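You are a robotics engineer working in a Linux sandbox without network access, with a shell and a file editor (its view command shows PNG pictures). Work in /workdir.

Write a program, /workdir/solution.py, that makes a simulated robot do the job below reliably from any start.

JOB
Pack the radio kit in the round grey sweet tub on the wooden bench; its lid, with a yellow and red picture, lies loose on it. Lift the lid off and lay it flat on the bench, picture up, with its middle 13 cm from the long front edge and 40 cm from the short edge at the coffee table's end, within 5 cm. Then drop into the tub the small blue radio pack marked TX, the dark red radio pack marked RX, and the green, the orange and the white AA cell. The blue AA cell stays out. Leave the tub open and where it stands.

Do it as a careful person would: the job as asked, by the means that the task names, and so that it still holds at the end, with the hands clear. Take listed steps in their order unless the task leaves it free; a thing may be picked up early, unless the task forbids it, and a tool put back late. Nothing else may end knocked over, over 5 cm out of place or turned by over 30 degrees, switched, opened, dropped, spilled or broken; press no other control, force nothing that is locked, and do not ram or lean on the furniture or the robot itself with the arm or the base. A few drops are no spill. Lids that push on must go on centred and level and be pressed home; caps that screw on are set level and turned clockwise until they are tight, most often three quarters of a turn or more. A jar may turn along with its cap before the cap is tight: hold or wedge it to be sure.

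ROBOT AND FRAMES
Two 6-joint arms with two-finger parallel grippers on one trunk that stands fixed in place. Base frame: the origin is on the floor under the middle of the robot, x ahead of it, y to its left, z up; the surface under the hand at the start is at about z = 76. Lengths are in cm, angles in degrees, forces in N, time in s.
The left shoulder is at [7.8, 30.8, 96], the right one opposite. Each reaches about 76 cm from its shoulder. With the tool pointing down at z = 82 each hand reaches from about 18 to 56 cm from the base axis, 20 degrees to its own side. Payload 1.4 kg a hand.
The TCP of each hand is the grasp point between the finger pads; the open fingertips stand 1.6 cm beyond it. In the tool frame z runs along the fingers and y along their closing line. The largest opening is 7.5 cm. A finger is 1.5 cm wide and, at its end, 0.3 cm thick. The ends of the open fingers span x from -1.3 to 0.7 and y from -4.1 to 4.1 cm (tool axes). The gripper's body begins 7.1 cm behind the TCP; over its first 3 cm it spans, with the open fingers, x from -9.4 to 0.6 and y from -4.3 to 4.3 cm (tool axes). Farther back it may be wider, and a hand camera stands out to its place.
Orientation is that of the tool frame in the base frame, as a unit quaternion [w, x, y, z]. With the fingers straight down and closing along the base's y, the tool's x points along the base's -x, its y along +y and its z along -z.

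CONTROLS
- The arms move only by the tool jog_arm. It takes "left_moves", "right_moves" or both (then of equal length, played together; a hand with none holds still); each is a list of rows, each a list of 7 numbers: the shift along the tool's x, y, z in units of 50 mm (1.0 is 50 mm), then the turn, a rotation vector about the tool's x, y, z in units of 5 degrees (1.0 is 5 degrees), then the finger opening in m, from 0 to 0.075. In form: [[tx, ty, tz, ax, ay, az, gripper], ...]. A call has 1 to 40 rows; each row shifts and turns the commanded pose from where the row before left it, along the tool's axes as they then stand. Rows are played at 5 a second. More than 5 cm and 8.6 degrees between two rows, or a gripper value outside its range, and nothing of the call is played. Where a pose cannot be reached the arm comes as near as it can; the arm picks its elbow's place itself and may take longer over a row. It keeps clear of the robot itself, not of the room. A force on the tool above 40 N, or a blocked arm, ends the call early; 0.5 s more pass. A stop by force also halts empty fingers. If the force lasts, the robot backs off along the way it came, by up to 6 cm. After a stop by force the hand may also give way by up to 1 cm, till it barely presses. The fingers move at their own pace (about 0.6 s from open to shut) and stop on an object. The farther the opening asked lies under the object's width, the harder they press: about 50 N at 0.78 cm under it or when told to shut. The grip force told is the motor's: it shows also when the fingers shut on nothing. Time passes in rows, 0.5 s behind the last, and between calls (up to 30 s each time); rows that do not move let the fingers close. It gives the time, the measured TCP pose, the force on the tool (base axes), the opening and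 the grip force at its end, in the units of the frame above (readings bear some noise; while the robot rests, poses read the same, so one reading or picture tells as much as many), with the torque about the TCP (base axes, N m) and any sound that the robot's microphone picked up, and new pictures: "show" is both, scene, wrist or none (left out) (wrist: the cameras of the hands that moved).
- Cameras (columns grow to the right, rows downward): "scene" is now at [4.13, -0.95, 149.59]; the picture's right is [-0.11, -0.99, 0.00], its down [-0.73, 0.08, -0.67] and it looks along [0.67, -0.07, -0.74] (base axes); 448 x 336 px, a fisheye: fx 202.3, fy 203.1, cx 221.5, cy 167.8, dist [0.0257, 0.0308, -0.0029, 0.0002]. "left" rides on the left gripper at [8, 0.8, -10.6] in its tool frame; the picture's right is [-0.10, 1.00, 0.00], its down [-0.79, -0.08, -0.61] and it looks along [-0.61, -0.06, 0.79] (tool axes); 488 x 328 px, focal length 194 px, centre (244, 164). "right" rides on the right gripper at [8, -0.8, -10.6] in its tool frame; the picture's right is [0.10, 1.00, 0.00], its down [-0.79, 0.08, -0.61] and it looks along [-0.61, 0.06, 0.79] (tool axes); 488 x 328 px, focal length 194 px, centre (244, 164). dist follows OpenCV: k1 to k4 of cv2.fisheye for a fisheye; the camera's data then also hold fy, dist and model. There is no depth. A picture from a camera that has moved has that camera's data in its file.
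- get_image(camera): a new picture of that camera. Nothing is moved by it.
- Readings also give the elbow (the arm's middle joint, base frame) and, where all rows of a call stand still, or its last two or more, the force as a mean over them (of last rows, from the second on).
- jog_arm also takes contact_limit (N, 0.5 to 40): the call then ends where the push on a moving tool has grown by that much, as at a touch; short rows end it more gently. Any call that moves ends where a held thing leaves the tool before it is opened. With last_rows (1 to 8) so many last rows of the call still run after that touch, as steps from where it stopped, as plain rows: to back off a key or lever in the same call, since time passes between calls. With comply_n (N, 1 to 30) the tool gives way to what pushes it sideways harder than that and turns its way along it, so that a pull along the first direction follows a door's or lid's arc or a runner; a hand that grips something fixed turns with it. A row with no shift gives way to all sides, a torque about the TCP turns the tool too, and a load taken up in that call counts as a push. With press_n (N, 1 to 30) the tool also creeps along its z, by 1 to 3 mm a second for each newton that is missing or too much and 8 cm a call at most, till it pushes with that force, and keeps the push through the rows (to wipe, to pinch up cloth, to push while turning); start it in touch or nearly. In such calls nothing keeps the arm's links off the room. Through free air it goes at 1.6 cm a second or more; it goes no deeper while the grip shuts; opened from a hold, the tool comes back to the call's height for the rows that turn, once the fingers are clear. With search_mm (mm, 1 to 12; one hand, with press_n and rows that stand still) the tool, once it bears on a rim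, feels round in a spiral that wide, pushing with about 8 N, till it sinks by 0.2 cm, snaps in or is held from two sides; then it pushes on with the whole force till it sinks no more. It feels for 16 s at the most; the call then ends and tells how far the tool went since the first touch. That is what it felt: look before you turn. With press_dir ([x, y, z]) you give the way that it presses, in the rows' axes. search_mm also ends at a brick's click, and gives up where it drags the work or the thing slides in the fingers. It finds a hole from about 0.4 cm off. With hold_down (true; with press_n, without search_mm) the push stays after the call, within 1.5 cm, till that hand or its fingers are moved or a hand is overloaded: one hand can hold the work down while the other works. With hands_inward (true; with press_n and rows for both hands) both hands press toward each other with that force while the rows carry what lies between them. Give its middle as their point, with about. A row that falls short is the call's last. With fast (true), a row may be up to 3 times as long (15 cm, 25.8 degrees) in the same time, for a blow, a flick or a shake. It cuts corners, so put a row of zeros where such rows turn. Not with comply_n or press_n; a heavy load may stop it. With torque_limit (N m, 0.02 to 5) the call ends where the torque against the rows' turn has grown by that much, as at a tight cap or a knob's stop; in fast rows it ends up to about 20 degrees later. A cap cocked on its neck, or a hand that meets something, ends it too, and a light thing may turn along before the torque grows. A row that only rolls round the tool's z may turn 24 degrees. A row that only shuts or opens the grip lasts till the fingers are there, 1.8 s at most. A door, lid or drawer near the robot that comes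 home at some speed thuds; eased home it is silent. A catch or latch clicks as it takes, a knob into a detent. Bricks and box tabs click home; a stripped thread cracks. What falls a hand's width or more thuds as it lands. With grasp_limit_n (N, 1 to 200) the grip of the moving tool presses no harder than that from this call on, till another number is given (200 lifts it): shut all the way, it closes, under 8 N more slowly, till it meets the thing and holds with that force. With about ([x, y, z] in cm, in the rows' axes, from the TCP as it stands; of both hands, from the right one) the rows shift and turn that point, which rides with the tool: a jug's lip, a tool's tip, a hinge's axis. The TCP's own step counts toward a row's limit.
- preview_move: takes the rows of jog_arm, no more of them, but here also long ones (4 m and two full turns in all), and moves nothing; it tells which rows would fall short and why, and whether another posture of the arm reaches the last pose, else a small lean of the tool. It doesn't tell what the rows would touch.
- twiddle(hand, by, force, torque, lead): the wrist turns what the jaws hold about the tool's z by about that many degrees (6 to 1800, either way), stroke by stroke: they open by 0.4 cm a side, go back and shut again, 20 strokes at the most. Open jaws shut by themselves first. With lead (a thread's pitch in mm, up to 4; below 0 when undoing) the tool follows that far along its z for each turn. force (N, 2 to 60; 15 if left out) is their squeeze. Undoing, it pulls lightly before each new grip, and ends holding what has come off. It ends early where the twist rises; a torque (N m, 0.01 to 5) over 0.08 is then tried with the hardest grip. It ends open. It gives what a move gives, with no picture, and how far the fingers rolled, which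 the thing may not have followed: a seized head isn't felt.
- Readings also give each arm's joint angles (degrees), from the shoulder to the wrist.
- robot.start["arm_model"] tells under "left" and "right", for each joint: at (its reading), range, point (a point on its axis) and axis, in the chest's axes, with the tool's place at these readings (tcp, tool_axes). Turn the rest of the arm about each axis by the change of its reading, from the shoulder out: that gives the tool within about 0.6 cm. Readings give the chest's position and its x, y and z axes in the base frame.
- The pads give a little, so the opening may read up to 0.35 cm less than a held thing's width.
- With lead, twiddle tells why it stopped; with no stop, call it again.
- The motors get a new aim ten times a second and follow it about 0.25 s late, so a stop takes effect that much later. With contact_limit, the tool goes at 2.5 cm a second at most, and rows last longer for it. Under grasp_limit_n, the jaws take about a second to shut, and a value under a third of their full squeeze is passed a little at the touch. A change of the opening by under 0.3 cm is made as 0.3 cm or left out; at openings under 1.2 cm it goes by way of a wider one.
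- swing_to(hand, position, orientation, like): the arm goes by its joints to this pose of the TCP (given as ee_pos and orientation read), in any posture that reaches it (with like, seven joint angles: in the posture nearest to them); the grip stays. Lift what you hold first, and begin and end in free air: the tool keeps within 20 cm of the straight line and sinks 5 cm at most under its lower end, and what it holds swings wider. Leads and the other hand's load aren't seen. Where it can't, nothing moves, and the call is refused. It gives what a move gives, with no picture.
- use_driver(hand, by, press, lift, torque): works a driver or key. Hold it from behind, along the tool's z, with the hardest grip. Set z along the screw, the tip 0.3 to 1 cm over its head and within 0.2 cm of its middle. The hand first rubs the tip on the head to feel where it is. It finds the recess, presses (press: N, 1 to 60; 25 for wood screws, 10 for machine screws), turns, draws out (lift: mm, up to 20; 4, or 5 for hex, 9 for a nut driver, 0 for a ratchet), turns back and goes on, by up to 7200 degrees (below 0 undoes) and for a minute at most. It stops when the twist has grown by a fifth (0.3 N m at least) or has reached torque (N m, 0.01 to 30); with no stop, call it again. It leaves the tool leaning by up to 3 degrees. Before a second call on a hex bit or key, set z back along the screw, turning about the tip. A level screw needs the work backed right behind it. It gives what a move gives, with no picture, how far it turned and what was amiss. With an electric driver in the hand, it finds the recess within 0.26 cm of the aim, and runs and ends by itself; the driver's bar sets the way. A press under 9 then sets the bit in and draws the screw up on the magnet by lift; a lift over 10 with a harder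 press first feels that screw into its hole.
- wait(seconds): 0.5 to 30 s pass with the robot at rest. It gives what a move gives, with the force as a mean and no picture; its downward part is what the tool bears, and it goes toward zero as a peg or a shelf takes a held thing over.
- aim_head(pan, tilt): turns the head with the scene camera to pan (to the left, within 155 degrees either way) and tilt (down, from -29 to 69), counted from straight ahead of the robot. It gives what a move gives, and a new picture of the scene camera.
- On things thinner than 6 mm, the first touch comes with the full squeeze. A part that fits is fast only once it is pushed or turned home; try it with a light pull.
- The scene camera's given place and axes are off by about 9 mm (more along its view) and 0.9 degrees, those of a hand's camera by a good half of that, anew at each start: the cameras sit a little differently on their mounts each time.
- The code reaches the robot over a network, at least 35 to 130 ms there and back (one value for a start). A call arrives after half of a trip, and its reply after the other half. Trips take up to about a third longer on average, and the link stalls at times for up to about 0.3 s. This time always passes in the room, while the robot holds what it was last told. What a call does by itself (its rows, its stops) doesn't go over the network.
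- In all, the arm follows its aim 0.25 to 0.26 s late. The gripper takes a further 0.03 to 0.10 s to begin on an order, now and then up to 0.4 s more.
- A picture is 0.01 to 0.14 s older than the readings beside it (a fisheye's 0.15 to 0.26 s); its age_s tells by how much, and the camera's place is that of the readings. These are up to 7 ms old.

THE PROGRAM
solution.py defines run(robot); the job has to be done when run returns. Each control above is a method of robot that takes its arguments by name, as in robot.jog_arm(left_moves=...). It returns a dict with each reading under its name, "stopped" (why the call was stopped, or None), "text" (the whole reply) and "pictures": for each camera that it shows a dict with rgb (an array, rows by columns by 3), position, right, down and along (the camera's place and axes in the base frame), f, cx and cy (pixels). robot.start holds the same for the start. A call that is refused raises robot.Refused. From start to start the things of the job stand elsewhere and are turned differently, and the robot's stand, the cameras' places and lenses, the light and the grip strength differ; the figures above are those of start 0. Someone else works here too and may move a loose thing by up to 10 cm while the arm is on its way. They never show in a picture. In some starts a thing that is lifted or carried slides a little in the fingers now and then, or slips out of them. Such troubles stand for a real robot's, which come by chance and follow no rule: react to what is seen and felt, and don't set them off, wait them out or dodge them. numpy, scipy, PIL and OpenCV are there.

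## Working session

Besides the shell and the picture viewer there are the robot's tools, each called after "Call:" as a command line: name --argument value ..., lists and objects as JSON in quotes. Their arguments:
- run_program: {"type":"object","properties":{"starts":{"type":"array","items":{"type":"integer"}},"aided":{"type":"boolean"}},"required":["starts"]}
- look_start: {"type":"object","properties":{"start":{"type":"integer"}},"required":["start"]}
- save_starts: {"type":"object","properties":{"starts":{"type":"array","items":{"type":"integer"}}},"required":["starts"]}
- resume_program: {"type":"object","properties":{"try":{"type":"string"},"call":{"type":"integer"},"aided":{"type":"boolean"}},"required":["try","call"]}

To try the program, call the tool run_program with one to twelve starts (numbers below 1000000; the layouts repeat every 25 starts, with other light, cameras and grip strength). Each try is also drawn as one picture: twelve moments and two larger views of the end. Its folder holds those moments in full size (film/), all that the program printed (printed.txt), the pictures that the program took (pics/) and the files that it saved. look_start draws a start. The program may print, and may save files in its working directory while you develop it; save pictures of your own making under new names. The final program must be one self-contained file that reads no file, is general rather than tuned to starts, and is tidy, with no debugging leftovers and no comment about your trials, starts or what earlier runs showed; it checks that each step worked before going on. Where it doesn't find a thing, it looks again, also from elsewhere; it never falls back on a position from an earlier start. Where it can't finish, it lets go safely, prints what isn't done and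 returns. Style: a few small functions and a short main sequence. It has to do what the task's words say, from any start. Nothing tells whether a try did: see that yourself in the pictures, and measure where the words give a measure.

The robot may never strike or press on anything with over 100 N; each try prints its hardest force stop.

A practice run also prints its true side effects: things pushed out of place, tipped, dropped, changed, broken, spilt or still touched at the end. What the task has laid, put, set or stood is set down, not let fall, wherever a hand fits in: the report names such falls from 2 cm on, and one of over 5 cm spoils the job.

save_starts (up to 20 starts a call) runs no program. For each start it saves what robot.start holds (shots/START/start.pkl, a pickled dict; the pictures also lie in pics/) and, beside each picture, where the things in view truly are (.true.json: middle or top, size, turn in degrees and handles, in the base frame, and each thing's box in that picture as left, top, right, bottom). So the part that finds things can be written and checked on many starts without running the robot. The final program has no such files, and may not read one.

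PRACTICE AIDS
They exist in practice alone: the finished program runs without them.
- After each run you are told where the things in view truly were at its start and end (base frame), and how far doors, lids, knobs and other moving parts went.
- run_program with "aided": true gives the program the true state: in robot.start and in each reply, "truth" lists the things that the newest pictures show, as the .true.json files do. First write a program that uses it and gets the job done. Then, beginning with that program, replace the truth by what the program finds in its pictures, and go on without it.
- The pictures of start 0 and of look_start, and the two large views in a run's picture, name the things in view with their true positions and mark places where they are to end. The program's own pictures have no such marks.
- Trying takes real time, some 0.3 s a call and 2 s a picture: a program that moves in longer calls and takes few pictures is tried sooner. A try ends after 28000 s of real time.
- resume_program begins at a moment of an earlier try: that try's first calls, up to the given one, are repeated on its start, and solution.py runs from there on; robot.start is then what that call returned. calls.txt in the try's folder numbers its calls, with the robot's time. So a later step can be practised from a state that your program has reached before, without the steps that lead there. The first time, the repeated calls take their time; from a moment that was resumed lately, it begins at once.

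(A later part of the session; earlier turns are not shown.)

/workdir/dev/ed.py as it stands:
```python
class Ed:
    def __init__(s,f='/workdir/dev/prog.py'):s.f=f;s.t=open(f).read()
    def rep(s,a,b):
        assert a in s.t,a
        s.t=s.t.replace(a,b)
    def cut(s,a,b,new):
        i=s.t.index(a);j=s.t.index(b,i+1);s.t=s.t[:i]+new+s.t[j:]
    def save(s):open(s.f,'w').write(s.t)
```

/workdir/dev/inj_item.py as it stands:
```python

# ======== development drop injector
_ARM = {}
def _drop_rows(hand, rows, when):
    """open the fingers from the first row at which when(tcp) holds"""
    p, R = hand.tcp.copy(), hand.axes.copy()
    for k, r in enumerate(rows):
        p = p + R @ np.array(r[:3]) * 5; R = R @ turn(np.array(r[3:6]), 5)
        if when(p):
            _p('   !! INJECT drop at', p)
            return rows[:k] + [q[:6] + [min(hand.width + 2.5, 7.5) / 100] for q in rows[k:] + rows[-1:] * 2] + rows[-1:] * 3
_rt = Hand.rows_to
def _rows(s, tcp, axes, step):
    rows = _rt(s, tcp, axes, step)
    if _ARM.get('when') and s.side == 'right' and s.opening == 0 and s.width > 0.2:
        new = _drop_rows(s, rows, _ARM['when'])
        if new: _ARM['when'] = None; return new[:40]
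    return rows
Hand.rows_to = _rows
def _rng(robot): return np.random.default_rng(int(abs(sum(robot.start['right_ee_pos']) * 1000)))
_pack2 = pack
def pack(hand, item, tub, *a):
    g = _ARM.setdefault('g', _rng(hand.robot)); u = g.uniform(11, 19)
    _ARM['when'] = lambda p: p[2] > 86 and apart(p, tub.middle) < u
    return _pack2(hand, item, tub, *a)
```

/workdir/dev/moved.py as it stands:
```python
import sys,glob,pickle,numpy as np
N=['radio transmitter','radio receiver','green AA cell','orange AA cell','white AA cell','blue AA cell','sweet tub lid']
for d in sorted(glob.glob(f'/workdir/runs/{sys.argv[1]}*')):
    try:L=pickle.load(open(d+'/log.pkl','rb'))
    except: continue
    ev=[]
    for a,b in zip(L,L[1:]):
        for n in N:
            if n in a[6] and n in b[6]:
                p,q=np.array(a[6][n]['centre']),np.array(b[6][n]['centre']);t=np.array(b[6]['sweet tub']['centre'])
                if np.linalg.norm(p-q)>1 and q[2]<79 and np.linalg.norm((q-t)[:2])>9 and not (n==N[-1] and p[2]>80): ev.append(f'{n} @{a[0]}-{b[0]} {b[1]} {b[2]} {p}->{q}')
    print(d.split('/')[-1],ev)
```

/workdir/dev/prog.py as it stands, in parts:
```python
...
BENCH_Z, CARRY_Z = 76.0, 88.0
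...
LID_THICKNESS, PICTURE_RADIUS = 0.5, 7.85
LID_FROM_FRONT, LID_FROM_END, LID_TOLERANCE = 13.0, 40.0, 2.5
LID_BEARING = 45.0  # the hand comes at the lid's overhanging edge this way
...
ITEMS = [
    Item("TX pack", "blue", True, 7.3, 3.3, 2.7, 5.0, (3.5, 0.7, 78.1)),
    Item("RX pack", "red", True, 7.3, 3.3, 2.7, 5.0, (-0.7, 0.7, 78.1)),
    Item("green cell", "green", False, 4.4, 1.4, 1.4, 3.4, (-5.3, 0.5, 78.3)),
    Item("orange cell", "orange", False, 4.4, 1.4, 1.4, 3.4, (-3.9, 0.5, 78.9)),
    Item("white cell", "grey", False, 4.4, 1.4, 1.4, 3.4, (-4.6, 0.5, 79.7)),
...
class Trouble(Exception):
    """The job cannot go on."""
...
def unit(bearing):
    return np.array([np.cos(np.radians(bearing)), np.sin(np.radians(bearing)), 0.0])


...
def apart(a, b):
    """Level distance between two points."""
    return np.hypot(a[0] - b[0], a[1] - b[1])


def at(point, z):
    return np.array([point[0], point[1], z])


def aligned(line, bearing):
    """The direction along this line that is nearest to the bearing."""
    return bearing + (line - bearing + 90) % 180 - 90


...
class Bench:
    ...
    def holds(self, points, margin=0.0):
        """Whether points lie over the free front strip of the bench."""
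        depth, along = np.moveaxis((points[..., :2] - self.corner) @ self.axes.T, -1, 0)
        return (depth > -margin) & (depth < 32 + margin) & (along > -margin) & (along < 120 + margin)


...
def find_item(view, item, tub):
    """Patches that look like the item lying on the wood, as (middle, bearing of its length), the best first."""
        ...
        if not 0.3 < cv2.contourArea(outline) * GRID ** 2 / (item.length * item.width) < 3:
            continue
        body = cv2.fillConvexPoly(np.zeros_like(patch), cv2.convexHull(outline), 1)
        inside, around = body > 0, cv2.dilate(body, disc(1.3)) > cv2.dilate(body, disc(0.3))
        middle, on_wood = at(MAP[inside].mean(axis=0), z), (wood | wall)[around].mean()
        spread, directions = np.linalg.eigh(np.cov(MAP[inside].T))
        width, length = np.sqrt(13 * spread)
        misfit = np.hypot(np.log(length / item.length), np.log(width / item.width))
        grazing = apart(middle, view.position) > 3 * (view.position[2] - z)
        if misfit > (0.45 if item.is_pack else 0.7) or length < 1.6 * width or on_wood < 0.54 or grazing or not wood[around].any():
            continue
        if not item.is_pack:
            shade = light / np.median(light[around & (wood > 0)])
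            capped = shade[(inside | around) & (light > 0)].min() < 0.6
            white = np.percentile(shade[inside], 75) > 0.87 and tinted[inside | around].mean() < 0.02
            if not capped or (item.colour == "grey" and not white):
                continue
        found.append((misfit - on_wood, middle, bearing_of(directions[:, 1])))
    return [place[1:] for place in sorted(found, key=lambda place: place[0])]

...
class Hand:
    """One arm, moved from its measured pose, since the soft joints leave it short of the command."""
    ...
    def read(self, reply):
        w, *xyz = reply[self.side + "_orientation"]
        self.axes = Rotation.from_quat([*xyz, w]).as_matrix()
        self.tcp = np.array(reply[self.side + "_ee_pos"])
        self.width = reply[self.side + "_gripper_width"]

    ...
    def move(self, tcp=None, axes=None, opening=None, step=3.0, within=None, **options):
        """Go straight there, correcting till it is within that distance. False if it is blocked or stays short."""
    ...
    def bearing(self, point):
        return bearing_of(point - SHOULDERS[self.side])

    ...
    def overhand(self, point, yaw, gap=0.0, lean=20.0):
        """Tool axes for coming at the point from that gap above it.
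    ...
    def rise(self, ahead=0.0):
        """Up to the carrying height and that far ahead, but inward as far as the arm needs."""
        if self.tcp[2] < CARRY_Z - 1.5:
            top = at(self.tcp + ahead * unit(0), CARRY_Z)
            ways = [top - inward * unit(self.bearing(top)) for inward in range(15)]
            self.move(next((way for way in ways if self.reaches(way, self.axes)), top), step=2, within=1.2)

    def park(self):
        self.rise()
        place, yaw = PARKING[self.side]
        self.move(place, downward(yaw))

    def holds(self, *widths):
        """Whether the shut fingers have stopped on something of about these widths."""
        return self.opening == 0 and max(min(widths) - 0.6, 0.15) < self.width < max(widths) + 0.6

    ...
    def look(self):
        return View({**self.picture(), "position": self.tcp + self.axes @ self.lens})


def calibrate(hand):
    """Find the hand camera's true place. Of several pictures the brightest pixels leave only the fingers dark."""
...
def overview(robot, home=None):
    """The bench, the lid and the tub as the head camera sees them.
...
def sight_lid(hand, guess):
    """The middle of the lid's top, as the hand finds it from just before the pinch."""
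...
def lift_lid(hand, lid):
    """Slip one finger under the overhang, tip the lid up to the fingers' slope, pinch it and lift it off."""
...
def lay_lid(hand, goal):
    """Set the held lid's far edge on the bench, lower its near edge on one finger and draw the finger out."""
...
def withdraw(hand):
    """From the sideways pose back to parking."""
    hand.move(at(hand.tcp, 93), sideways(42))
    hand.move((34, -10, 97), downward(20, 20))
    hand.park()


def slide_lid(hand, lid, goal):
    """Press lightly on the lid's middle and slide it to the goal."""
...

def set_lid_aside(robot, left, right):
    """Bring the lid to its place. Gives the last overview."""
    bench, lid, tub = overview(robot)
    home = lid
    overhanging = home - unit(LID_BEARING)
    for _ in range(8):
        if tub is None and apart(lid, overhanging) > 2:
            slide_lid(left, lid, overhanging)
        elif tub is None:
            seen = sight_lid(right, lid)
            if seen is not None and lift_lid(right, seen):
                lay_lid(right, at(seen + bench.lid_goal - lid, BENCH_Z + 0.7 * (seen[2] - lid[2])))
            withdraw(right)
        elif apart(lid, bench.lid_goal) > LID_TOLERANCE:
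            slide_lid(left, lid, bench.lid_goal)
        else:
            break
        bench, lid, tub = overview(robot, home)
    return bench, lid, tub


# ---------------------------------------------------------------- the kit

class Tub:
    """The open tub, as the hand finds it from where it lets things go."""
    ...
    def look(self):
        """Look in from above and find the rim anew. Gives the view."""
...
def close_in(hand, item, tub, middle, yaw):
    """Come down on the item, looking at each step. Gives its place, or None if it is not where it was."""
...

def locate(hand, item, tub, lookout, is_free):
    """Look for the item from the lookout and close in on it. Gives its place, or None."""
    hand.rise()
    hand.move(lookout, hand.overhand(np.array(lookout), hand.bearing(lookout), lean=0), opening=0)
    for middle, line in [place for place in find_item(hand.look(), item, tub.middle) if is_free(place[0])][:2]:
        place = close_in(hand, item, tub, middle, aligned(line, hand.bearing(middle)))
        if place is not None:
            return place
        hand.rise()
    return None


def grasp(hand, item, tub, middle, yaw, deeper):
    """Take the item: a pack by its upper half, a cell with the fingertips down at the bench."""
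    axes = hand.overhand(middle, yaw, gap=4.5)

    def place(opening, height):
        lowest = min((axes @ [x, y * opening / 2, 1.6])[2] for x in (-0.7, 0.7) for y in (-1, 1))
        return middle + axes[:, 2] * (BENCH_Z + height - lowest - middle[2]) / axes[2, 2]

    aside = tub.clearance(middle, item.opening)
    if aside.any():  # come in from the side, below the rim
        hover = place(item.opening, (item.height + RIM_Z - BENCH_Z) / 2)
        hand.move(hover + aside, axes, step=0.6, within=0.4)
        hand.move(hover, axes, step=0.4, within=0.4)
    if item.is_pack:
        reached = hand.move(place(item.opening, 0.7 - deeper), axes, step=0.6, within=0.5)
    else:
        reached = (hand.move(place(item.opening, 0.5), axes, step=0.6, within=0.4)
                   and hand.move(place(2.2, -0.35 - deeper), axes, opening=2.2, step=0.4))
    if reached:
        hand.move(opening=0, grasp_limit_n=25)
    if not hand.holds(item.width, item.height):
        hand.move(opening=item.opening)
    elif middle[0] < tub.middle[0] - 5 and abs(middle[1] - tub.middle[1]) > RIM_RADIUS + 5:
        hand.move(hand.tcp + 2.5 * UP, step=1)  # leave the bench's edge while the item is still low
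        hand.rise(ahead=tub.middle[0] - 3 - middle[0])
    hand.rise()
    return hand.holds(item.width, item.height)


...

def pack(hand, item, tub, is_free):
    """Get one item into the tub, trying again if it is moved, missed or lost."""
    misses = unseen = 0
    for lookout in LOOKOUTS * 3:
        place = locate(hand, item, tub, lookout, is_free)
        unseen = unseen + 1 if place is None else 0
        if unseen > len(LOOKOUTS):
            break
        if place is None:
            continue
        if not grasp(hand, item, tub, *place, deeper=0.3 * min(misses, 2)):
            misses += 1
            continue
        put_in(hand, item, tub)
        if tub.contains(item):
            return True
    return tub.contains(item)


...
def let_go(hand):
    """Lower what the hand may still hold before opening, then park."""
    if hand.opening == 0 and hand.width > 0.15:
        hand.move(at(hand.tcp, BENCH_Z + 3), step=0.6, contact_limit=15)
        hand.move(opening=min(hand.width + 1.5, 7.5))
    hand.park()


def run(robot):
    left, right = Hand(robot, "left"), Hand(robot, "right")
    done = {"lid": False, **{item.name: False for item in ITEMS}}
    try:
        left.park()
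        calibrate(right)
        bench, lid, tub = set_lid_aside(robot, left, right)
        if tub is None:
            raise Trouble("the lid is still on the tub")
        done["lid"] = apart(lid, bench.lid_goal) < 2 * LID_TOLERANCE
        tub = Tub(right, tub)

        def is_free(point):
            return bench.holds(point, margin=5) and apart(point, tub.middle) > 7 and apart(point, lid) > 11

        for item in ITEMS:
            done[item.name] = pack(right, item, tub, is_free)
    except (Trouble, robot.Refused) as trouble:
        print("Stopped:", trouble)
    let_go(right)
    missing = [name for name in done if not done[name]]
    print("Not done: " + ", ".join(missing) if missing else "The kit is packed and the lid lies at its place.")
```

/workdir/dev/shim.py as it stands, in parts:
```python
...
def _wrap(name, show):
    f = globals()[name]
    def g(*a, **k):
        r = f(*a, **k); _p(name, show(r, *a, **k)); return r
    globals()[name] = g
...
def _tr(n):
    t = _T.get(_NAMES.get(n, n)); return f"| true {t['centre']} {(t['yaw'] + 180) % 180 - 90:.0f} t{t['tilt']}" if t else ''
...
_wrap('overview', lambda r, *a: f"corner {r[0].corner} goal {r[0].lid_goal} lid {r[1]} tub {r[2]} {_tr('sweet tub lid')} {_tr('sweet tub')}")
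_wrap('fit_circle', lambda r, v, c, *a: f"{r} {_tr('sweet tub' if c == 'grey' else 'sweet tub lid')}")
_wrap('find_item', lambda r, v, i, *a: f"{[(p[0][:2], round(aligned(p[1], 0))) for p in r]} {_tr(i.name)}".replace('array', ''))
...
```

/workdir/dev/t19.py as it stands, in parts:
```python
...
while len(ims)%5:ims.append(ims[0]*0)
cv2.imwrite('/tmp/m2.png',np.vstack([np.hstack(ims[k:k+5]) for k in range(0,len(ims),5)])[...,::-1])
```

```bash
cd /workdir/dev; python - <<'EOF'
from ed import Ed
e=Ed()
e.cut('def set_lid_aside(','# ---------------------------------------------------------------- the kit','''def set_lid_aside(robot, left, right, home=None):
    """Bring the lid to its place, off the tub or from where it has got to. Gives the last overview."""
    bench, lid, tub = overview(robot, home)
    home = lid if home is None else home
    overhanging = home - unit(LID_BEARING)
    for _ in range(8):
        if tub is None and apart(lid, overhanging) > 2:
            slide_lid(left, lid, overhanging)
        elif tub is None:
            seen = sight_lid(right, lid)
            if seen is not None and lift_lid(right, seen):
                lay_lid(right, at(seen + bench.lid_goal - lid, BENCH_Z + 0.7 * (seen[2] - lid[2])))
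            withdraw(right)
        elif apart(lid, bench.lid_goal) > LID_TOLERANCE / 2:
            slide_lid(left, lid, bench.lid_goal)
        else:
            break
        bench, lid, tub = overview(robot, home)
    if tub is None or apart(lid, bench.lid_goal) > LID_TOLERANCE:
        raise Trouble("the lid does not get to its place")
    return bench, lid, tub


''')
e.rep('13.0, 40.0, 2.5','13.0, 40.0, 5.0')
i=e.t.index('def run(robot):')
e.t=e.t[:i]+'''def run(robot):
    left, right = Hand(robot, "left"), Hand(robot, "right")
    todo = ["lid", *(item.name for item in ITEMS), "last check of the lid"]
    try:
        left.park()
        calibrate(right)
        bench, lid, tub = set_lid_aside(robot, left, right)
        todo.remove("lid")
        tub = Tub(right, tub)
        for item in ITEMS:
            if pack(right, item, tub, bench):
                todo.remove(item.name)
        right.park()
        set_lid_aside(robot, left, right, home=tub.middle)
        todo.remove("last check of the lid")
    except (Trouble, robot.Refused) as trouble:
        print("Stopped:", trouble)
        let_go(right)
        left.park()
    print("Not done: " + ", ".join(todo) if todo else "The kit is packed and the lid lies at its place.")
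'''
e.rep('def pack(hand, item, tub, is_free):','def pack(hand, item, tub, bench):')
e.rep('locate(hand, item, tub, lookout, is_free)\n','locate(hand, item, tub, bench, lookout)\n')
e.cut('def locate(','def grasp(','''def locate(hand, item, tub, bench, lookout):
    """Look for the item from the lookout and close in on it. Gives its place, or None."""
    hand.rise()
    hand.move(lookout, hand.overhand(np.array(lookout), hand.bearing(lookout), lean=0), opening=0)
    places = [(middle, line) for middle, line in find_item(hand.look(), item, tub.middle)
              if bench.holds(middle, margin=5) and apart(middle, tub.middle) > 7 and apart(middle, bench.lid_goal) > 12]
    for middle, line in places[:2]:
        place = close_in(hand, item, tub, middle, aligned(line, hand.bearing(middle)))
        if place is not None:
            return place
        hand.rise()
    return None


''')
e.rep('''        grazing = apart(middle, view.position) > 3 * (view.position[2] - z)
        if misfit > (0.45 if item.is_pack else 0.7) or length < 1.6 * width or on_wood < 0.54 or grazing or not wood[around].any():
            continue
''','''        shaped = misfit < (0.45 if item.is_pack else 0.7) and length > 1.6 * width
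        grazing = apart(middle, view.position) > 3 * (view.position[2] - z)
        if not shaped or grazing or on_wood < 0.54 or not wood[around].any():
            continue
''')
e.save()
s=open('shim.py').read()
s=s.replace('''_wrap('fit_circle', lambda r, v, c, *a: f"{r} {_tr('sweet tub' if c == 'grey' else 'sweet tub lid')}")''','''_wrap('fit_lid', lambda r, *a: f"{r} {_tr('sweet tub lid')}")
_wrap('fit_rim', lambda r, *a: f"{r} {_tr('sweet tub')}")
_wrap('pack_middle', lambda r, v, m, y: f"shift {apart(r, m):.1f}")''')
open('shim.py','w').write(s)
EOF
awk 'length>120{print FILENAME": "FNR": "length}' prog.py; cat inj_lid.py | tail -22; cat inj_item.py | tail -22; cat audit.py; ./mk.sh
```

```text
    for k, r in enumerate(rows):
        p = p + R @ np.array(r[:3]) * 5; R = R @ turn(np.array(r[3:6]), 5)
        if when(p):
            _p('   !! INJECT drop at', p)
            return rows[:k] + [q[:6] + [min(hand.width + 2.5, 7.5) / 100] for q in rows[k:] + rows[-1:] * 2] + rows[-1:] * 3
_rt = Hand.rows_to
def _rows(s, tcp, axes, step):
    rows = _rt(s, tcp, axes, step)
    if _ARM.get('when') and s.side == 'right' and s.opening == 0 and s.width > 0.2:
        new = _drop_rows(s, rows, _ARM['when'])
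        if new: _ARM['when'] = None; return new[:40]
    return rows
Hand.rows_to = _rows
def _rng(robot): return np.random.default_rng(int(abs(sum(robot.start['right_ee_pos']) * 1000)))
def _run(robot):
    left, right = Hand(robot, "left"), Hand(robot, "right"); g = _rng(robot)
    left.park(); calibrate(right)
    l0 = np.array(_T['sweet tub lid']['centre']); u = g.uniform(-10, 22); print('drop at', u)
    _ARM['when'] = (lambda p: p[2] > l0[2] + 10 + 0.4 * u - 0.5) if u < 0 else (lambda p: p[1] + 5 - l0[1] > u)
    bench, lid, tub = set_lid_aside(robot, left, right)
    print(lid - bench.lid_goal, tub)
    right.look()
def _drop_rows(hand, rows, when):
    """open the fingers from the first row at which when(tcp) holds"""
    p, R = hand.tcp.copy(), hand.axes.copy()
    for k, r in enumerate(rows):
        p = p + R @ np.array(r[:3]) * 5; R = R @ turn(np.array(r[3:6]), 5)
        if when(p):
            _p('   !! INJECT drop at', p)
            return rows[:k] + [q[:6] + [min(hand.width + 2.5, 7.5) / 100] for q in rows[k:] + rows[-1:] * 2] + rows[-1:] * 3
_rt = Hand.rows_to
def _rows(s, tcp, axes, step):
    rows = _rt(s, tcp, axes, step)
    if _ARM.get('when') and s.side == 'right' and s.opening == 0 and s.width > 0.2:
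        new = _drop_rows(s, rows, _ARM['when'])
        if new: _ARM['when'] = None; return new[:40]
    return rows
Hand.rows_to = _rows
def _rng(robot): return np.random.default_rng(int(abs(sum(robot.start['right_ee_pos']) * 1000)))
_pack2 = pack
def pack(hand, item, tub, *a):
    g = _ARM.setdefault('g', _rng(hand.robot)); u = g.uniform(11, 19)
    _ARM['when'] = lambda p: p[2] > 86 and apart(p, tub.middle) < u
    return _pack2(hand, item, tub, *a)
import sys,re,pickle,glob,numpy as np
N=['radio transmitter','radio receiver','green AA cell','orange AA cell','white AA cell']
for d in sorted(glob.glob(f'/workdir/runs/{sys.argv[1]}*')):
    tr=open(d+'/trace.txt').read().split('\n');L=pickle.load(open(d+'/log.pkl','rb'))
    T0,T=L[0][6],L[-1][6];t0=np.array(T0['sweet tub']['centre']);t=np.array(T['sweet tub']['centre']);lid=T['sweet tub lid']
    goal=np.array([t0[0]-3,t0[1]+25]);F=[]
    for l in tr:
        m=re.search(r'mv (\w+).* F \[(.*?)\]',l)
        if m:F.append((round(np.linalg.norm(eval(m[2]))),m[1],int(l[:3])))
    tubs=[];last=t0
    for l in L:
        c=np.array(l[6]['sweet tub']['centre'])
        if np.linalg.norm(c-last)>.45:tubs.append((l[0],l[2][:2],round(float(np.linalg.norm(c-last)),1)))
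        last=c
    print(d.split('/')[-1],'lid',(np.array(lid['centre'][:2])-goal).round(1),'z',lid['centre'][2],'t',lid['tilt'],'| tub',(t-t0)[:2].round(1),T['sweet tub']['yaw']-T0['sweet tub']['yaw'],tubs,'| r,z',' '.join(f"{np.linalg.norm((T[n]['centre']-t)[:2]):.1f}/{T[n]['centre'][2]}" if n in T else '?' for n in N),'| F',max(F))
    cur='';ev=[]
    for l in tr:
        if '=====' in l:cur=l.split('===== ')[1][:2]
        if '!!' in l:ev.append(cur+l[:3]+re.sub(r'stopped in row \d+ \(\w+ hand\):|; the commanded.*|\[\]|!!|\s\s','',l[3:])[:110])
        elif re.search('FAIL|False|fit_circle None|find_lens None',l):ev.append(cur+l[:3]+' '+' '.join(l[3:].split()[:2]))
        elif 'mv slide_lid' in l and (not ev or 'slide' not in ev[-1]):ev.append(l[:3]+' slide')
    n=[sum(1 for l in L if l[1]=='locate' and l[2][:2]==k) for k in('TX','RX','gr','or','wh')]
    print('     lookouts',n,'; '.join(ev))
779 ../solution.py
```

```bash
cd /workdir/dev; sed -i "s/fit_circle None/fit_rim None|fit_lid None|shift [12]/" audit.py
```

```text
(no output)
```

Call:
run_program --starts '[61,62,63,64,65,66,67,68]' --aided true

```text
start 61: the program ran to its end; ended at 253 s after 173 calls; force stops 0; side effects: none; picture: runs/019_start61/film.png
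truly, at the start (base frame, cm): sweet tub lid middle [45.7, 4.0, 81.3], turned -90.0 degrees; green AA cell middle [36.5, -32.7, 76.7], turned 149.0 degrees; sweet tub middle [48.0, 5.0, 78.5], turned -90.0 degrees; white AA cell middle [51.6, -29.9, 76.7], turned -32.0 degrees; radio receiver middle [48.5, -12.0, 77.3], turned -90.0 degrees; radio transmitter middle [36.5, -12.0, 77.3], turned -90.0 degrees; backup drive power switch middle [64.6, -14.2, 80.0], turned to -12.0 degrees (shut -12.0, open 12.0); card backup drive middle [64.5, -17.5, 77.8], turned -101.0 degrees; cable test button middle [63.6, 42.0, 80.5], slid to -0.0 (shut 0.0, open 0.2); red memory card middle [66.3, -17.9, 79.5], turned -101.0 degrees; erase button middle [64.4, -7.3, 80.5], slid to -0.0 (shut 0.0, open 0.2); stop button middle [64.0, -4.7, 80.5], slid to -0.0 (shut 0.0, open 0.2); tone generator power switch middle [63.4, 26.7, 80.4], turned to -12.0 degrees (shut -12.0, open 12.0); cable tester power switch middle [64.9, 53.1, 80.6], turned to -12.0 degrees (shut -12.0, open 12.0); cell tester middle [68.5, -29.5, 77.6], turned -80.0 degrees; cable tester middle [67.2, 47.0, 78.2], turned -97.0 degrees
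truly, at the end (base frame, cm): sweet tub lid middle [44.2, 31.7, 76.2], turned -91.0 degrees; test bench top [68.5, -5.0, 76.0], turned -90.0 degrees; sweet tub middle [48.0, 5.0, 78.5], turned -90.0 degrees; radio receiver middle [47.9, 3.8, 77.8], turned -46.0 degrees; radio transmitter middle [47.1, 8.6, 77.7], turned -55.0 degrees; blue AA cell middle [63.0, -45.8, 76.7], turned -55.0 degrees; clear adapter pack middle [66.5, -57.5, 76.8], turned -99.0 degrees
truly, parts that move: backup drive power switch turns from -12 (shut) to 12 (open) degrees: -12 at the start, -12 to -12 on the way, -12 at the end; cable test button slides from 0 (shut) to 2 (open) mm: -0 at the start, -0 to -0 on the way, -0 at the end; erase button slides from 0 (shut) to 2 (open) mm: -0 at the start, -0 to -0 on the way, -0 at the end; stop button slides from 0 (shut) to 2 (open) mm: -0 at the start, -0 to -0 on the way, -0 at the end; tone generator power switch turns from -12 (shut) to 12 (open) degrees: -12 at the start, -12 to -12 on the way, -12 at the end; cable tester power switch turns from -12 (shut) to 12 (open) degrees: -12 at the start, -12 to -12 on the way, -12 at the end; copy button slides from 0 (shut) to 2 (open) mm: -0 at the start, -0 to -0 on the way, -0 at the end; pitch knob turns from 0 (shut) to 270 (open) degrees: 135 at the start, 135 to 135 on the way, 135 at the end
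The kit is packed and the lid lies at its place.

start 62: the program ran to its end; ended at 234 s after 166 calls; force stops 0; side effects: none; picture: runs/019_start62/film.png
truly, at the start (base frame, cm): sweet tub lid middle [45.7, -1.0, 81.3], turned -90.0 degrees; green AA cell middle [42.8, -22.5, 76.7], turned 94.0 degrees; sweet tub middle [48.0, 0.0, 78.5], turned -90.0 degrees; orange AA cell middle [47.6, -37.8, 76.7], turned -18.0 degrees; white AA cell middle [47.0, -28.4, 76.7], turned -155.0 degrees; radio receiver middle [48.5, -17.0, 77.3], turned -90.0 degrees; radio transmitter middle [36.5, -17.0, 77.3], turned -90.0 degrees; copy button middle [62.4, -22.1, 79.9], slid to -0.0 (shut 0.0, open 0.2); backup drive power switch middle [64.6, -19.2, 80.0], turned to -12.0 degrees (shut -12.0, open 12.0); cable test button middle [63.6, 37.0, 80.5], slid to -0.0 (shut 0.0, open 0.2); erase button middle [64.4, -12.3, 80.5], slid to -0.0 (shut 0.0, open 0.2); card backup drive middle [64.5, -22.5, 77.8], turned -101.0 degrees; stop button middle [64.0, -9.7, 80.5], slid to -0.0 (shut 0.0, open 0.2); red memory card middle [66.3, -22.9, 79.5], turned -101.0 degrees; record button middle [63.6, -7.1, 80.5], slid to -0.0 (shut 0.0, open 0.2); cable tester power switch middle [64.9, 48.1, 80.6], turned to -12.0 degrees (shut -12.0, open 12.0)
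truly, at the end (base frame, cm): sweet tub lid middle [44.8, 24.9, 76.2], turned -89.0 degrees; sweet tub middle [47.9, 0.2, 78.5], turned -90.0 degrees; radio receiver middle [48.5, 0.0, 77.7], turned -54.0 degrees; radio transmitter middle [46.8, 3.7, 77.7], turned -53.0 degrees; blue AA cell middle [63.0, -50.8, 76.7], turned -55.0 degrees; clear adapter pack middle [66.5, -62.5, 76.8], turned -99.0 degrees; cell test button middle [67.0, -36.4, 78.5], slid to -0.0 (shut 0.0, open 0.2)
truly, parts that move: copy button slides from 0 (shut) to 2 (open) mm: -0 at the start, -0 to -0 on the way, -0 at the end; backup drive power switch turns from -12 (shut) to 12 (open) degrees: -12 at the start, -12 to -12 on the way, -12 at the end; cable test button slides from 0 (shut) to 2 (open) mm: -0 at the start, -0 to -0 on the way, -0 at the end; erase button slides from 0 (shut) to 2 (open) mm: -0 at the start, -0 to -0 on the way, -0 at the end; stop button slides from 0 (shut) to 2 (open) mm: -0 at the start, -0 to -0 on the way, -0 at the end; record button slides from 0 (shut) to 2 (open) mm: -0 at the start, -0 to -0 on the way, -0 at the end; cable tester power switch turns from -12 (shut) to 12 (open) degrees: -12 at the start, -12 to -12 on the way, -12 at the end; recorder power switch turns from -12 (shut) to 12 (open) degrees: -12 at the start, -12 to -12 on the way, -12 at the end
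The kit is packed and the lid lies at its place.

start 63: the program ran to its end; ended at 283 s after 192 calls; force stops 0; side effects: none; picture: runs/019_start63/film.png
truly, at the start (base frame, cm): sweet tub lid middle [45.7, 4.0, 81.3], turned -90.0 degrees; green AA cell middle [37.5, -23.5, 76.7], turned 39.0 degrees; sweet tub middle [48.0, 5.0, 78.5], turned -90.0 degrees; white AA cell middle [47.8, -26.9, 76.7], turned -91.0 degrees; radio receiver middle [48.5, -12.0, 77.3], turned -90.0 degrees; radio transmitter middle [36.5, -12.0, 77.3], turned -90.0 degrees; copy button middle [62.4, -17.1, 79.9], slid to -0.0 (shut 0.0, open 0.2); cable test button middle [63.6, 42.0, 80.5], slid to -0.0 (shut 0.0, open 0.2); backup drive power switch middle [64.6, -14.2, 80.0], turned to -12.0 degrees (shut -12.0, open 12.0); cable tester power switch middle [64.9, 53.1, 80.6], turned to -12.0 degrees (shut -12.0, open 12.0); erase button middle [64.4, -7.3, 80.5], slid to -0.0 (shut 0.0, open 0.2); card backup drive middle [64.5, -17.5, 77.8], turned -101.0 degrees; stop button middle [64.0, -4.7, 80.5], slid to -0.0 (shut 0.0, open 0.2); tone generator power switch middle [63.4, 26.7, 80.4], turned to -12.0 degrees (shut -12.0, open 12.0); record button middle [63.6, -2.1, 80.5], slid to -0.0 (shut 0.0, open 0.2); red memory card middle [66.3, -17.9, 79.5], turned -101.0 degrees
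truly, at the end (base frame, cm): sweet tub lid middle [46.2, 28.4, 76.2], turned -90.0 degrees; test bench top [68.5, -5.0, 76.0], turned -90.0 degrees; sweet tub middle [47.8, 5.3, 78.5], turned -90.0 degrees; radio receiver middle [47.5, 5.0, 77.7], turned -49.0 degrees; radio transmitter middle [44.3, 7.8, 77.7], turned -36.0 degrees; blue AA cell middle [63.0, -45.8, 76.7], turned -55.0 degrees; clear adapter pack middle [66.5, -57.5, 76.8], turned -99.0 degrees
truly, parts that move: copy button slides from 0 (shut) to 2 (open) mm: -0 at the start, -0 to -0 on the way, -0 at the end; cable test button slides from 0 (shut) to 2 (open) mm: -0 at the start, -0 to -0 on the way, -0 at the end; backup drive power switch turns from -12 (shut) to 12 (open) degrees: -12 at the start, -12 to -12 on the way, -12 at the end; cable tester power switch turns from -12 (shut) to 12 (open) degrees: -12 at the start, -12 to -12 on the way, -12 at the end; erase button slides from 0 (shut) to 2 (open) mm: -0 at the start, -0 to -0 on the way, -0 at the end; stop button slides from 0 (shut) to 2 (open) mm: -0 at the start, -0 to -0 on the way, -0 at the end; tone generator power switch turns from -12 (shut) to 12 (open) degrees: -12 at the start, -12 to -12 on the way, -12 at the end; record button slides from 0 (shut) to 2 (open) mm: -0 at the start, -0 to -0 on the way, -0 at the end
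The kit is packed and the lid lies at its place.

start 64: the program ran to its end; ended at 250 s after 160 calls; force stops 0; side effects: none; picture: runs/019_start64/film.png
truly, at the start (base frame, cm): sweet tub lid middle [45.7, 4.0, 81.3], turned -90.0 degrees; green AA cell middle [33.8, -25.5, 76.7], turned 25.0 degrees; sweet tub middle [48.0, 5.0, 78.5], turned -90.0 degrees; orange AA cell middle [54.5, -30.2, 76.7], turned -150.0 degrees; white AA cell middle [41.2, -21.1, 76.7], turned 176.0 degrees; radio receiver middle [48.5, -12.0, 77.3], turned -90.0 degrees; radio transmitter middle [36.5, -12.0, 77.3], turned -90.0 degrees; copy button middle [62.4, -17.1, 79.9], slid to -0.0 (shut 0.0, open 0.2); cable test button middle [63.6, 42.0, 80.5], slid to -0.0 (shut 0.0, open 0.2); backup drive power switch middle [64.6, -14.2, 80.0], turned to -12.0 degrees (shut -12.0, open 12.0); cable tester power switch middle [64.9, 53.1, 80.6], turned to -12.0 degrees (shut -12.0, open 12.0); card backup drive middle [64.5, -17.5, 77.8], turned -101.0 degrees; erase button middle [64.4, -7.3, 80.5], slid to -0.0 (shut 0.0, open 0.2); tone generator power switch middle [63.4, 26.7, 80.4], turned to -12.0 degrees (shut -12.0, open 12.0); stop button middle [64.0, -4.7, 80.5], slid to -0.0 (shut 0.0, open 0.2); red memory card middle [66.3, -17.9, 79.5], turned -101.0 degrees
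truly, at the end (base frame, cm): sweet tub lid middle [45.7, 28.8, 76.2], turned -90.0 degrees; test bench top [68.5, -5.0, 76.0], turned -90.0 degrees; sweet tub middle [47.9, 5.2, 78.5], turned -90.0 degrees; radio receiver middle [48.0, 4.7, 77.7], turned -52.0 degrees; radio transmitter middle [44.8, 7.8, 77.7], turned -50.0 degrees; blue AA cell middle [63.0, -45.8, 76.7], turned -55.0 degrees; clear adapter pack middle [66.5, -57.5, 76.8], turned -99.0 degrees
truly, parts that move: copy button slides from 0 (shut) to 2 (open) mm: -0 at the start, -0 to -0 on the way, -0 at the end; cable test button slides from 0 (shut) to 2 (open) mm: -0 at the start, -0 to -0 on the way, -0 at the end; backup drive power switch turns from -12 (shut) to 12 (open) degrees: -12 at the start, -12 to -12 on the way, -12 at the end; cable tester power switch turns from -12 (shut) to 12 (open) degrees: -12 at the start, -12 to -12 on the way, -12 at the end; erase button slides from 0 (shut) to 2 (open) mm: -0 at the start, -0 to -0 on the way, -0 at the end; tone generator power switch turns from -12 (shut) to 12 (open) degrees: -12 at the start, -12 to -12 on the way, -12 at the end; stop button slides from 0 (shut) to 2 (open) mm: -0 at the start, -0 to -0 on the way, -0 at the end; record button slides from 0 (shut) to 2 (open) mm: -0 at the start, -0 to -0 on the way, -0 at the end
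The kit is packed and the lid lies at its place.

start 65: the program ran to its end; ended at 219 s after 149 calls; force stops 0; side effects: none; picture: runs/019_start65/film.png
truly, at the start (base frame, cm): sweet tub lid middle [45.7, 4.0, 81.3], turned -90.0 degrees; green AA cell middle [34.4, -7.1, 76.7], turned -98.0 degrees; sweet tub middle [48.0, 5.0, 78.5], turned -90.0 degrees; orange AA cell middle [56.5, -26.4, 76.7], turned -146.0 degrees; white AA cell middle [45.7, -26.1, 76.7], turned -98.0 degrees; radio receiver middle [48.5, -12.0, 77.3], turned -90.0 degrees; radio transmitter middle [36.5, -12.0, 77.3], turned -90.0 degrees; cable test button middle [63.6, 42.0, 80.5], slid to -0.0 (shut 0.0, open 0.2); backup drive power switch middle [64.6, -14.2, 80.0], turned to -12.0 degrees (shut -12.0, open 12.0); cable tester power switch middle [64.9, 53.1, 80.6], turned to -12.0 degrees (shut -12.0, open 12.0); card backup drive middle [64.5, -17.5, 77.8], turned -101.0 degrees; erase button middle [64.4, -7.3, 80.5], slid to -0.0 (shut 0.0, open 0.2); stop button middle [64.0, -4.7, 80.5], slid to -0.0 (shut 0.0, open 0.2); red memory card middle [66.3, -17.9, 79.5], turned -101.0 degrees; record button middle [63.6, -2.1, 80.5], slid to -0.0 (shut 0.0, open 0.2); tone generator power switch middle [63.4, 26.7, 80.4], turned to -12.0 degrees (shut -12.0, open 12.0)
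truly, at the end (base frame, cm): sweet tub lid middle [45.3, 29.5, 76.2], turned -91.0 degrees; test bench top [68.5, -5.0, 76.0], turned -90.0 degrees; sweet tub middle [47.7, 5.7, 78.5], turned -88.0 degrees; radio receiver middle [47.7, 5.5, 77.7], turned -47.0 degrees; radio transmitter middle [44.6, 8.1, 77.7], turned -43.0 degrees; blue AA cell middle [63.0, -45.8, 76.7], turned -55.0 degrees; clear adapter pack middle [66.5, -57.5, 76.8], turned -99.0 degrees
truly, parts that move: cable test button slides from 0 (shut) to 2 (open) mm: -0 at the start, -0 to -0 on the way, -0 at the end; backup drive power switch turns from -12 (shut) to 12 (open) degrees: -12 at the start, -12 to -12 on the way, -12 at the end; cable tester power switch turns from -12 (shut) to 12 (open) degrees: -12 at the start, -12 to -12 on the way, -12 at the end; erase button slides from 0 (shut) to 2 (open) mm: -0 at the start, -0 to -0 on the way, -0 at the end; stop button slides from 0 (shut) to 2 (open) mm: -0 at the start, -0 to -0 on the way, -0 at the end; record button slides from 0 (shut) to 2 (open) mm: -0 at the start, -0 to -0 on the way, -0 at the end; tone generator power switch turns from -12 (shut) to 12 (open) degrees: -12 at the start, -12 to -12 on the way, -12 at the end; recorder power switch turns from -12 (shut) to 12 (open) degrees: -12 at the start, -12 to -12 on the way, -12 at the end
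The kit is packed and the lid lies at its place.

start 66: the program ran to its end; ended at 223 s after 150 calls; force stops 0; side effects: none; picture: runs/019_start66/film.png
truly, at the start (base frame, cm): sweet tub lid middle [40.7, 4.0, 81.3], turned -90.0 degrees; green AA cell middle [37.5, -20.4, 76.7], turned -120.0 degrees; sweet tub middle [43.0, 5.0, 78.5], turned -90.0 degrees; orange AA cell middle [44.6, -16.6, 76.7], turned -103.0 degrees; white AA cell middle [32.1, -28.8, 76.7], turned 14.0 degrees; radio receiver middle [43.5, -12.0, 77.3], turned -90.0 degrees; radio transmitter middle [31.5, -12.0, 77.3], turned -90.0 degrees; radio transmitter power button middle [28.4, -12.0, 78.7], slid to -0.0 (shut 0.0, open 0.2); copy button middle [57.4, -17.1, 79.9], slid to -0.0 (shut 0.0, open 0.2); backup drive power switch middle [59.6, -14.2, 80.0], turned to -12.0 degrees (shut -12.0, open 12.0); card backup drive middle [59.5, -17.5, 77.8], turned -101.0 degrees; cable test button middle [58.6, 42.0, 80.5], slid to -0.0 (shut 0.0, open 0.2); red memory card middle [61.3, -17.9, 79.5], turned -101.0 degrees; erase button middle [59.4, -7.3, 80.5], slid to -0.0 (shut 0.0, open 0.2); stop button middle [59.0, -4.7, 80.5], slid to -0.0 (shut 0.0, open 0.2); cell test button middle [62.0, -31.4, 78.5], slid to -0.0 (shut 0.0, open 0.2)
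truly, at the end (base frame, cm): sweet tub lid middle [40.6, 29.8, 76.2], turned -90.0 degrees; test bench top [63.5, -5.0, 76.0], turned -90.0 degrees; sweet tub middle [43.0, 5.1, 78.5], turned -90.0 degrees; orange AA cell middle [44.9, 2.3, 77.1], turned -45.0 degrees; radio receiver middle [43.3, 5.4, 77.7], turned -49.0 degrees; radio transmitter middle [40.0, 7.9, 77.7], turned -46.0 degrees; blue AA cell middle [58.0, -45.8, 76.7], turned -55.0 degrees; clear adapter pack middle [61.5, -57.5, 76.8], turned -99.0 degrees; cell test button middle [62.0, -31.4, 78.5], slid to -0.0 (shut 0.0, open 0.2); sponge middle [61.5, -69.0, 77.6]; cell tester middle [63.5, -29.5, 77.6], turned -80.0 degrees
truly, parts that move: radio transmitter power button slides from 0 (shut) to 2 (open) mm: -0 at the start, -0 to -0 on the way, -0 at the end; copy button slides from 0 (shut) to 2 (open) mm: -0 at the start, -0 to -0 on the way, -0 at the end; backup drive power switch turns from -12 (shut) to 12 (open) degrees: -12 at the start, -12 to -12 on the way, -12 at the end; cable test button slides from 0 (shut) to 2 (open) mm: -0 at the start, -0 to -0 on the way, -0 at the end; erase button slides from 0 (shut) to 2 (open) mm: -0 at the start, -0 to -0 on the way, -0 at the end; stop button slides from 0 (shut) to 2 (open) mm: -0 at the start, -0 to -0 on the way, -0 at the end; cell test button slides from 0 (shut) to 2 (open) mm: -0 at the start, -0 to -0 on the way, -0 at the end; record button slides from 0 (shut) to 2 (open) mm: -0 at the start, -0 to -0 on the way, -0 at the end
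The kit is packed and the lid lies at its place.

start 67: the program ran to its end; ended at 222 s after 149 calls; force stops 0; side effects: none; picture: runs/019_start67/film.png
truly, at the start (base frame, cm): sweet tub lid middle [40.7, 4.0, 81.3], turned -90.0 degrees; green AA cell middle [36.4, -31.9, 76.7], turned 47.0 degrees; sweet tub middle [43.0, 5.0, 78.5], turned -90.0 degrees; orange AA cell middle [33.9, -19.5, 76.7], turned 138.0 degrees; white AA cell middle [43.0, -30.4, 76.7], turned -29.0 degrees; radio receiver middle [43.5, -12.0, 77.3], turned -90.0 degrees; radio transmitter middle [31.5, -12.0, 77.3], turned -90.0 degrees; radio transmitter power button middle [28.4, -12.0, 78.7], slid to -0.0 (shut 0.0, open 0.2); copy button middle [57.4, -17.1, 79.9], slid to -0.0 (shut 0.0, open 0.2); cable test button middle [58.6, 42.0, 80.5], slid to -0.0 (shut 0.0, open 0.2); backup drive power switch middle [59.6, -14.2, 80.0], turned to -12.0 degrees (shut -12.0, open 12.0); card backup drive middle [59.5, -17.5, 77.8], turned -101.0 degrees; red memory card middle [61.3, -17.9, 79.5], turned -101.0 degrees; tone generator power switch middle [58.4, 26.7, 80.4], turned to -12.0 degrees (shut -12.0, open 12.0); cell test button middle [62.0, -31.4, 78.5], slid to -0.0 (shut 0.0, open 0.2); erase button middle [59.4, -7.3, 80.5], slid to -0.0 (shut 0.0, open 0.2)
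truly, at the end (base frame, cm): sweet tub lid middle [40.0, 29.2, 76.2], turned -87.0 degrees; test bench top [63.5, -5.0, 76.0], turned -90.0 degrees; sweet tub middle [42.7, 5.4, 78.5], turned -90.0 degrees; radio receiver middle [43.3, 5.1, 77.7], turned -49.0 degrees; radio transmitter middle [39.9, 8.2, 77.7], turned -51.0 degrees; blue AA cell middle [58.0, -45.8, 76.7], turned -55.0 degrees; clear adapter pack middle [61.5, -57.5, 76.8], turned -99.0 degrees; cell test button middle [62.0, -31.4, 78.5], slid to -0.0 (shut 0.0, open 0.2); sponge middle [61.5, -69.0, 77.6]; cell tester middle [63.5, -29.5, 77.6], turned -80.0 degrees
truly, parts that move: radio transmitter power button slides from 0 (shut) to 2 (open) mm: -0 at the start, -0 to -0 on the way, -0 at the end; copy button slides from 0 (shut) to 2 (open) mm: -0 at the start, -0 to -0 on the way, -0 at the end; cable test button slides from 0 (shut) to 2 (open) mm: -0 at the start, -0 to -0 on the way, -0 at the end; backup drive power switch turns from -12 (shut) to 12 (open) degrees: -12 at the start, -12 to -12 on the way, -12 at the end; tone generator power switch turns from -12 (shut) to 12 (open) degrees: -12 at the start, -12 to -12 on the way, -12 at the end; cell test button slides from 0 (shut) to 2 (open) mm: -0 at the start, -0 to -0 on the way, -0 at the end; erase button slides from 0 (shut) to 2 (open) mm: -0 at the start, -0 to -0 on the way, -0 at the end; stop button slides from 0 (shut) to 2 (open) mm: -0 at the start, -0 to -0 on the way, -0 at the end
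The kit is packed and the lid lies at its place.

start 68: the program ran to its end; ended at 218 s after 147 calls; force stops 0; side effects: none; picture: runs/019_start68/film.png
truly, at the start (base frame, cm): sweet tub lid middle [40.7, -1.0, 81.3], turned -90.0 degrees; green AA cell middle [37.4, -25.1, 76.7], turned 177.0 degrees; sweet tub middle [43.0, 0.0, 78.5], turned -90.0 degrees; orange AA cell middle [49.8, -28.1, 76.7], turned 110.0 degrees; white AA cell middle [52.9, -33.7, 76.7], turned 1.0 degrees; radio receiver middle [43.5, -17.0, 77.3], turned -90.0 degrees; radio transmitter middle [31.5, -17.0, 77.3], turned -90.0 degrees; radio transmitter power button middle [28.4, -17.0, 78.7], slid to -0.0 (shut 0.0, open 0.2); copy button middle [57.4, -22.1, 79.9], slid to -0.0 (shut 0.0, open 0.2); backup drive power switch middle [59.6, -19.2, 80.0], turned to -12.0 degrees (shut -12.0, open 12.0); cable test button middle [58.6, 37.0, 80.5], slid to -0.0 (shut 0.0, open 0.2); card backup drive middle [59.5, -22.5, 77.8], turned -101.0 degrees; red memory card middle [61.3, -22.9, 79.5], turned -101.0 degrees; erase button middle [59.4, -12.3, 80.5], slid to -0.0 (shut 0.0, open 0.2); cable tester power switch middle [59.9, 48.1, 80.6], turned to -12.0 degrees (shut -12.0, open 12.0); stop button middle [59.0, -9.7, 80.5], slid to -0.0 (shut 0.0, open 0.2)
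truly, at the end (base frame, cm): sweet tub lid middle [40.5, 25.4, 76.2], turned -88.0 degrees; sweet tub middle [42.7, 0.6, 78.5], turned -89.0 degrees; orange AA cell middle [44.2, -2.5, 77.1], turned 127.0 degrees; white AA cell middle [45.0, -3.9, 77.1], turned 129.0 degrees; radio receiver middle [43.4, 0.9, 77.7], turned -49.0 degrees; radio transmitter middle [40.2, 3.5, 77.7], turned -50.0 degrees; blue AA cell middle [58.0, -50.8, 76.7], turned -55.0 degrees; cell test button middle [62.0, -36.4, 78.5], slid to -0.0 (shut 0.0, open 0.2); clear adapter pack middle [61.5, -62.5, 76.8], turned -99.0 degrees; cell tester middle [63.5, -34.5, 77.6], turned -80.0 degrees; copy button middle [57.4, -22.1, 79.9], slid to -0.0 (shut 0.0, open 0.2); sponge middle [61.5, -74.0, 77.6]
truly, parts that move: radio transmitter power button slides from 0 (shut) to 2 (open) mm: -0 at the start, -0 to -0 on the way, -0 at the end; copy button slides from 0 (shut) to 2 (open) mm: -0 at the start, -0 to -0 on the way, -0 at the end; backup drive power switch turns from -12 (shut) to 12 (open) degrees: -12 at the start, -12 to -12 on the way, -12 at the end; cable test button slides from 0 (shut) to 2 (open) mm: -0 at the start, -0 to -0 on the way, -0 at the end; erase button slides from 0 (shut) to 2 (open) mm: -0 at the start, -0 to -0 on the way, -0 at the end; cable tester power switch turns from -12 (shut) to 12 (open) degrees: -12 at the start, -12 to -12 on the way, -12 at the end; stop button slides from 0 (shut) to 2 (open) mm: -0 at the start, -0 to -0 on the way, -0 at the end; record button slides from 0 (shut) to 2 (open) mm: -0 at the start, -0 to -0 on the way, -0 at the end
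The kit is packed and the lid lies at its place.
```

```bash
cd /workdir/dev; python audit.py 019; python moved.py 019 | grep -v '\[\]$'; cat > last.py <<'EOF'
# last.py NNN : the last hand-camera picture of each try (the look into the tub)
import sys,glob,cv2,numpy as np
ims=[]
for r in sys.argv[1:]:
  for d in sorted(glob.glob(f'/workdir/runs/{r}*')):
    f=sorted(glob.glob(d+'/pics/*_right.png'))[-1];im=cv2.imread(f)[:200,124:364];im=cv2.resize(np.clip(im*1.5,0,255).astype('u1'),None,fx=1.5,fy=1.5,interpolation=cv2.INTER_CUBIC)
    cv2.putText(im,d.split('/')[-1],(3,14),0,.5,(0,0,255));ims.append(im)
while len(ims)%4:ims.append(ims[0]*0)
cv2.imwrite('/tmp/m2.png',np.vstack([np.hstack(ims[k:k+4]) for k in range(0,len(ims),4)]))
EOF
python last.py 019
```

```text
019_start61 lid [-0.8  1.7] z 76.2 t 0 | tub [0. 0.] 0.0 [] | r,z 3.7/77.7 1.2/77.8 5.8/77.1 4.0/77.1 4.9/78.1 | F (11, 'put_in', 94)
     lookouts [1, 3, 1, 1, 1] RX 69  the held thing left the tool; RX 70 grasp False; RX 87 pack_middle shift; or144  the force on the tool changed by as much as was asked; or144 mv put_in; wh167  the force on the tool changed by as much as was asked; wh167 mv put_in
019_start62 lid [-0.2 -0.1] z 76.2 t 0 | tub [-0.1  0.2] 0.0 [] | r,z 3.7/77.7 0.6/77.7 5.6/77.1 3.8/77.1 4.7/78.1 | F (10, 'lay_lid', 19)
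     lookouts [1, 3, 1, 1, 2] 
019_start63 lid [ 1.2 -1.6] z 76.2 t 0 | tub [-0.2  0.3] 0.0 [] | r,z 4.3/77.7 0.4/77.7 6.3/77.1 3.5/77.1 4.7/77.1 | F (14, 'put_in', 107)
     lookouts [1, 2, 1, 3, 1] TX 53  the force on the tool changed by as much as was asked; TX 53 mv put_in; or127  the held thing left the tool; or128 grasp False; or142  the held thing left the tool; or143 grasp False
019_start64 lid [ 0.7 -1.2] z 76.2 t 0 | tub [-0.1  0.2] 0.0 [] | r,z 4.0/77.7 0.5/77.7 6.0/77.1 2.9/77.1 4.6/77.1 | F (13, 'put_in', 120)
     lookouts [1, 1, 1, 1, 2] 
019_start65 lid [ 0.3 -0.5] z 76.2 t 0 | tub [-0.3  0.7] 2.0 [(33, '', 0.8)] | r,z 3.9/77.7 0.2/77.7 6.5/77.1 3.5/77.1 5.0/77.1 | F (14, 'rise', 113)
     lookouts [1, 1, 1, 1, 1] 
019_start66 lid [ 0.6 -0.2] z 76.2 t 0 | tub [0.  0.1] 0.0 [] | r,z 4.1/77.7 0.4/77.7 6.5/77.1 3.4/77.1 5.0/77.1 | F (11, 'put_in', 49)
     lookouts [1, 1, 1, 1, 1] 
019_start67 lid [ 0.  -0.8] z 76.2 t 0 | tub [-0.3  0.4] 0.0 [(30, '', 0.5)] | r,z 4.0/77.7 0.7/77.7 5.6/77.1 3.8/77.1 4.7/78.1 | F (11, 'put_in', 117)
     lookouts [1, 1, 1, 1, 1] 
019_start68 lid [0.5 0.4] z 76.2 t 0 | tub [-0.3  0.6] 1.0 [(31, '', 0.7)] | r,z 3.8/77.7 0.8/77.7 6.5/77.1 3.4/77.1 5.1/77.1 | F (9, 'look', 65)
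     lookouts [1, 1, 1, 1, 1] 
019_start61 ['radio receiver @66-72 locate RX pack [ 48.5 -12.   77.3]->[ 48.8 -17.8  77.4]', 'radio receiver @74-77 close_in RX pack [ 48.8 -17.8  77.4]->[ 40.9 -12.9  77.4]']
019_start62 ['radio receiver @62-65 close_in RX pack [ 48.5 -17.   77.3]->[ 53.3 -23.4  77.3]', 'radio receiver @65-68 locate RX pack [ 53.3 -23.4  77.3]->[ 54.1 -24.5  77.3]']
019_start63 ['radio receiver @61-63 close_in RX pack [ 48.5 -12.   77.3]->[ 47.3 -18.8  77.3]', 'orange AA cell @137-145 locate orange cell [ 58.  -34.5  76.7]->[ 60.6 -35.2  76.7]']
019_start64 ['white AA cell @131-133 close_in white cell [ 41.2 -21.1  76.7]->[ 38.3 -27.2  76.7]']
```

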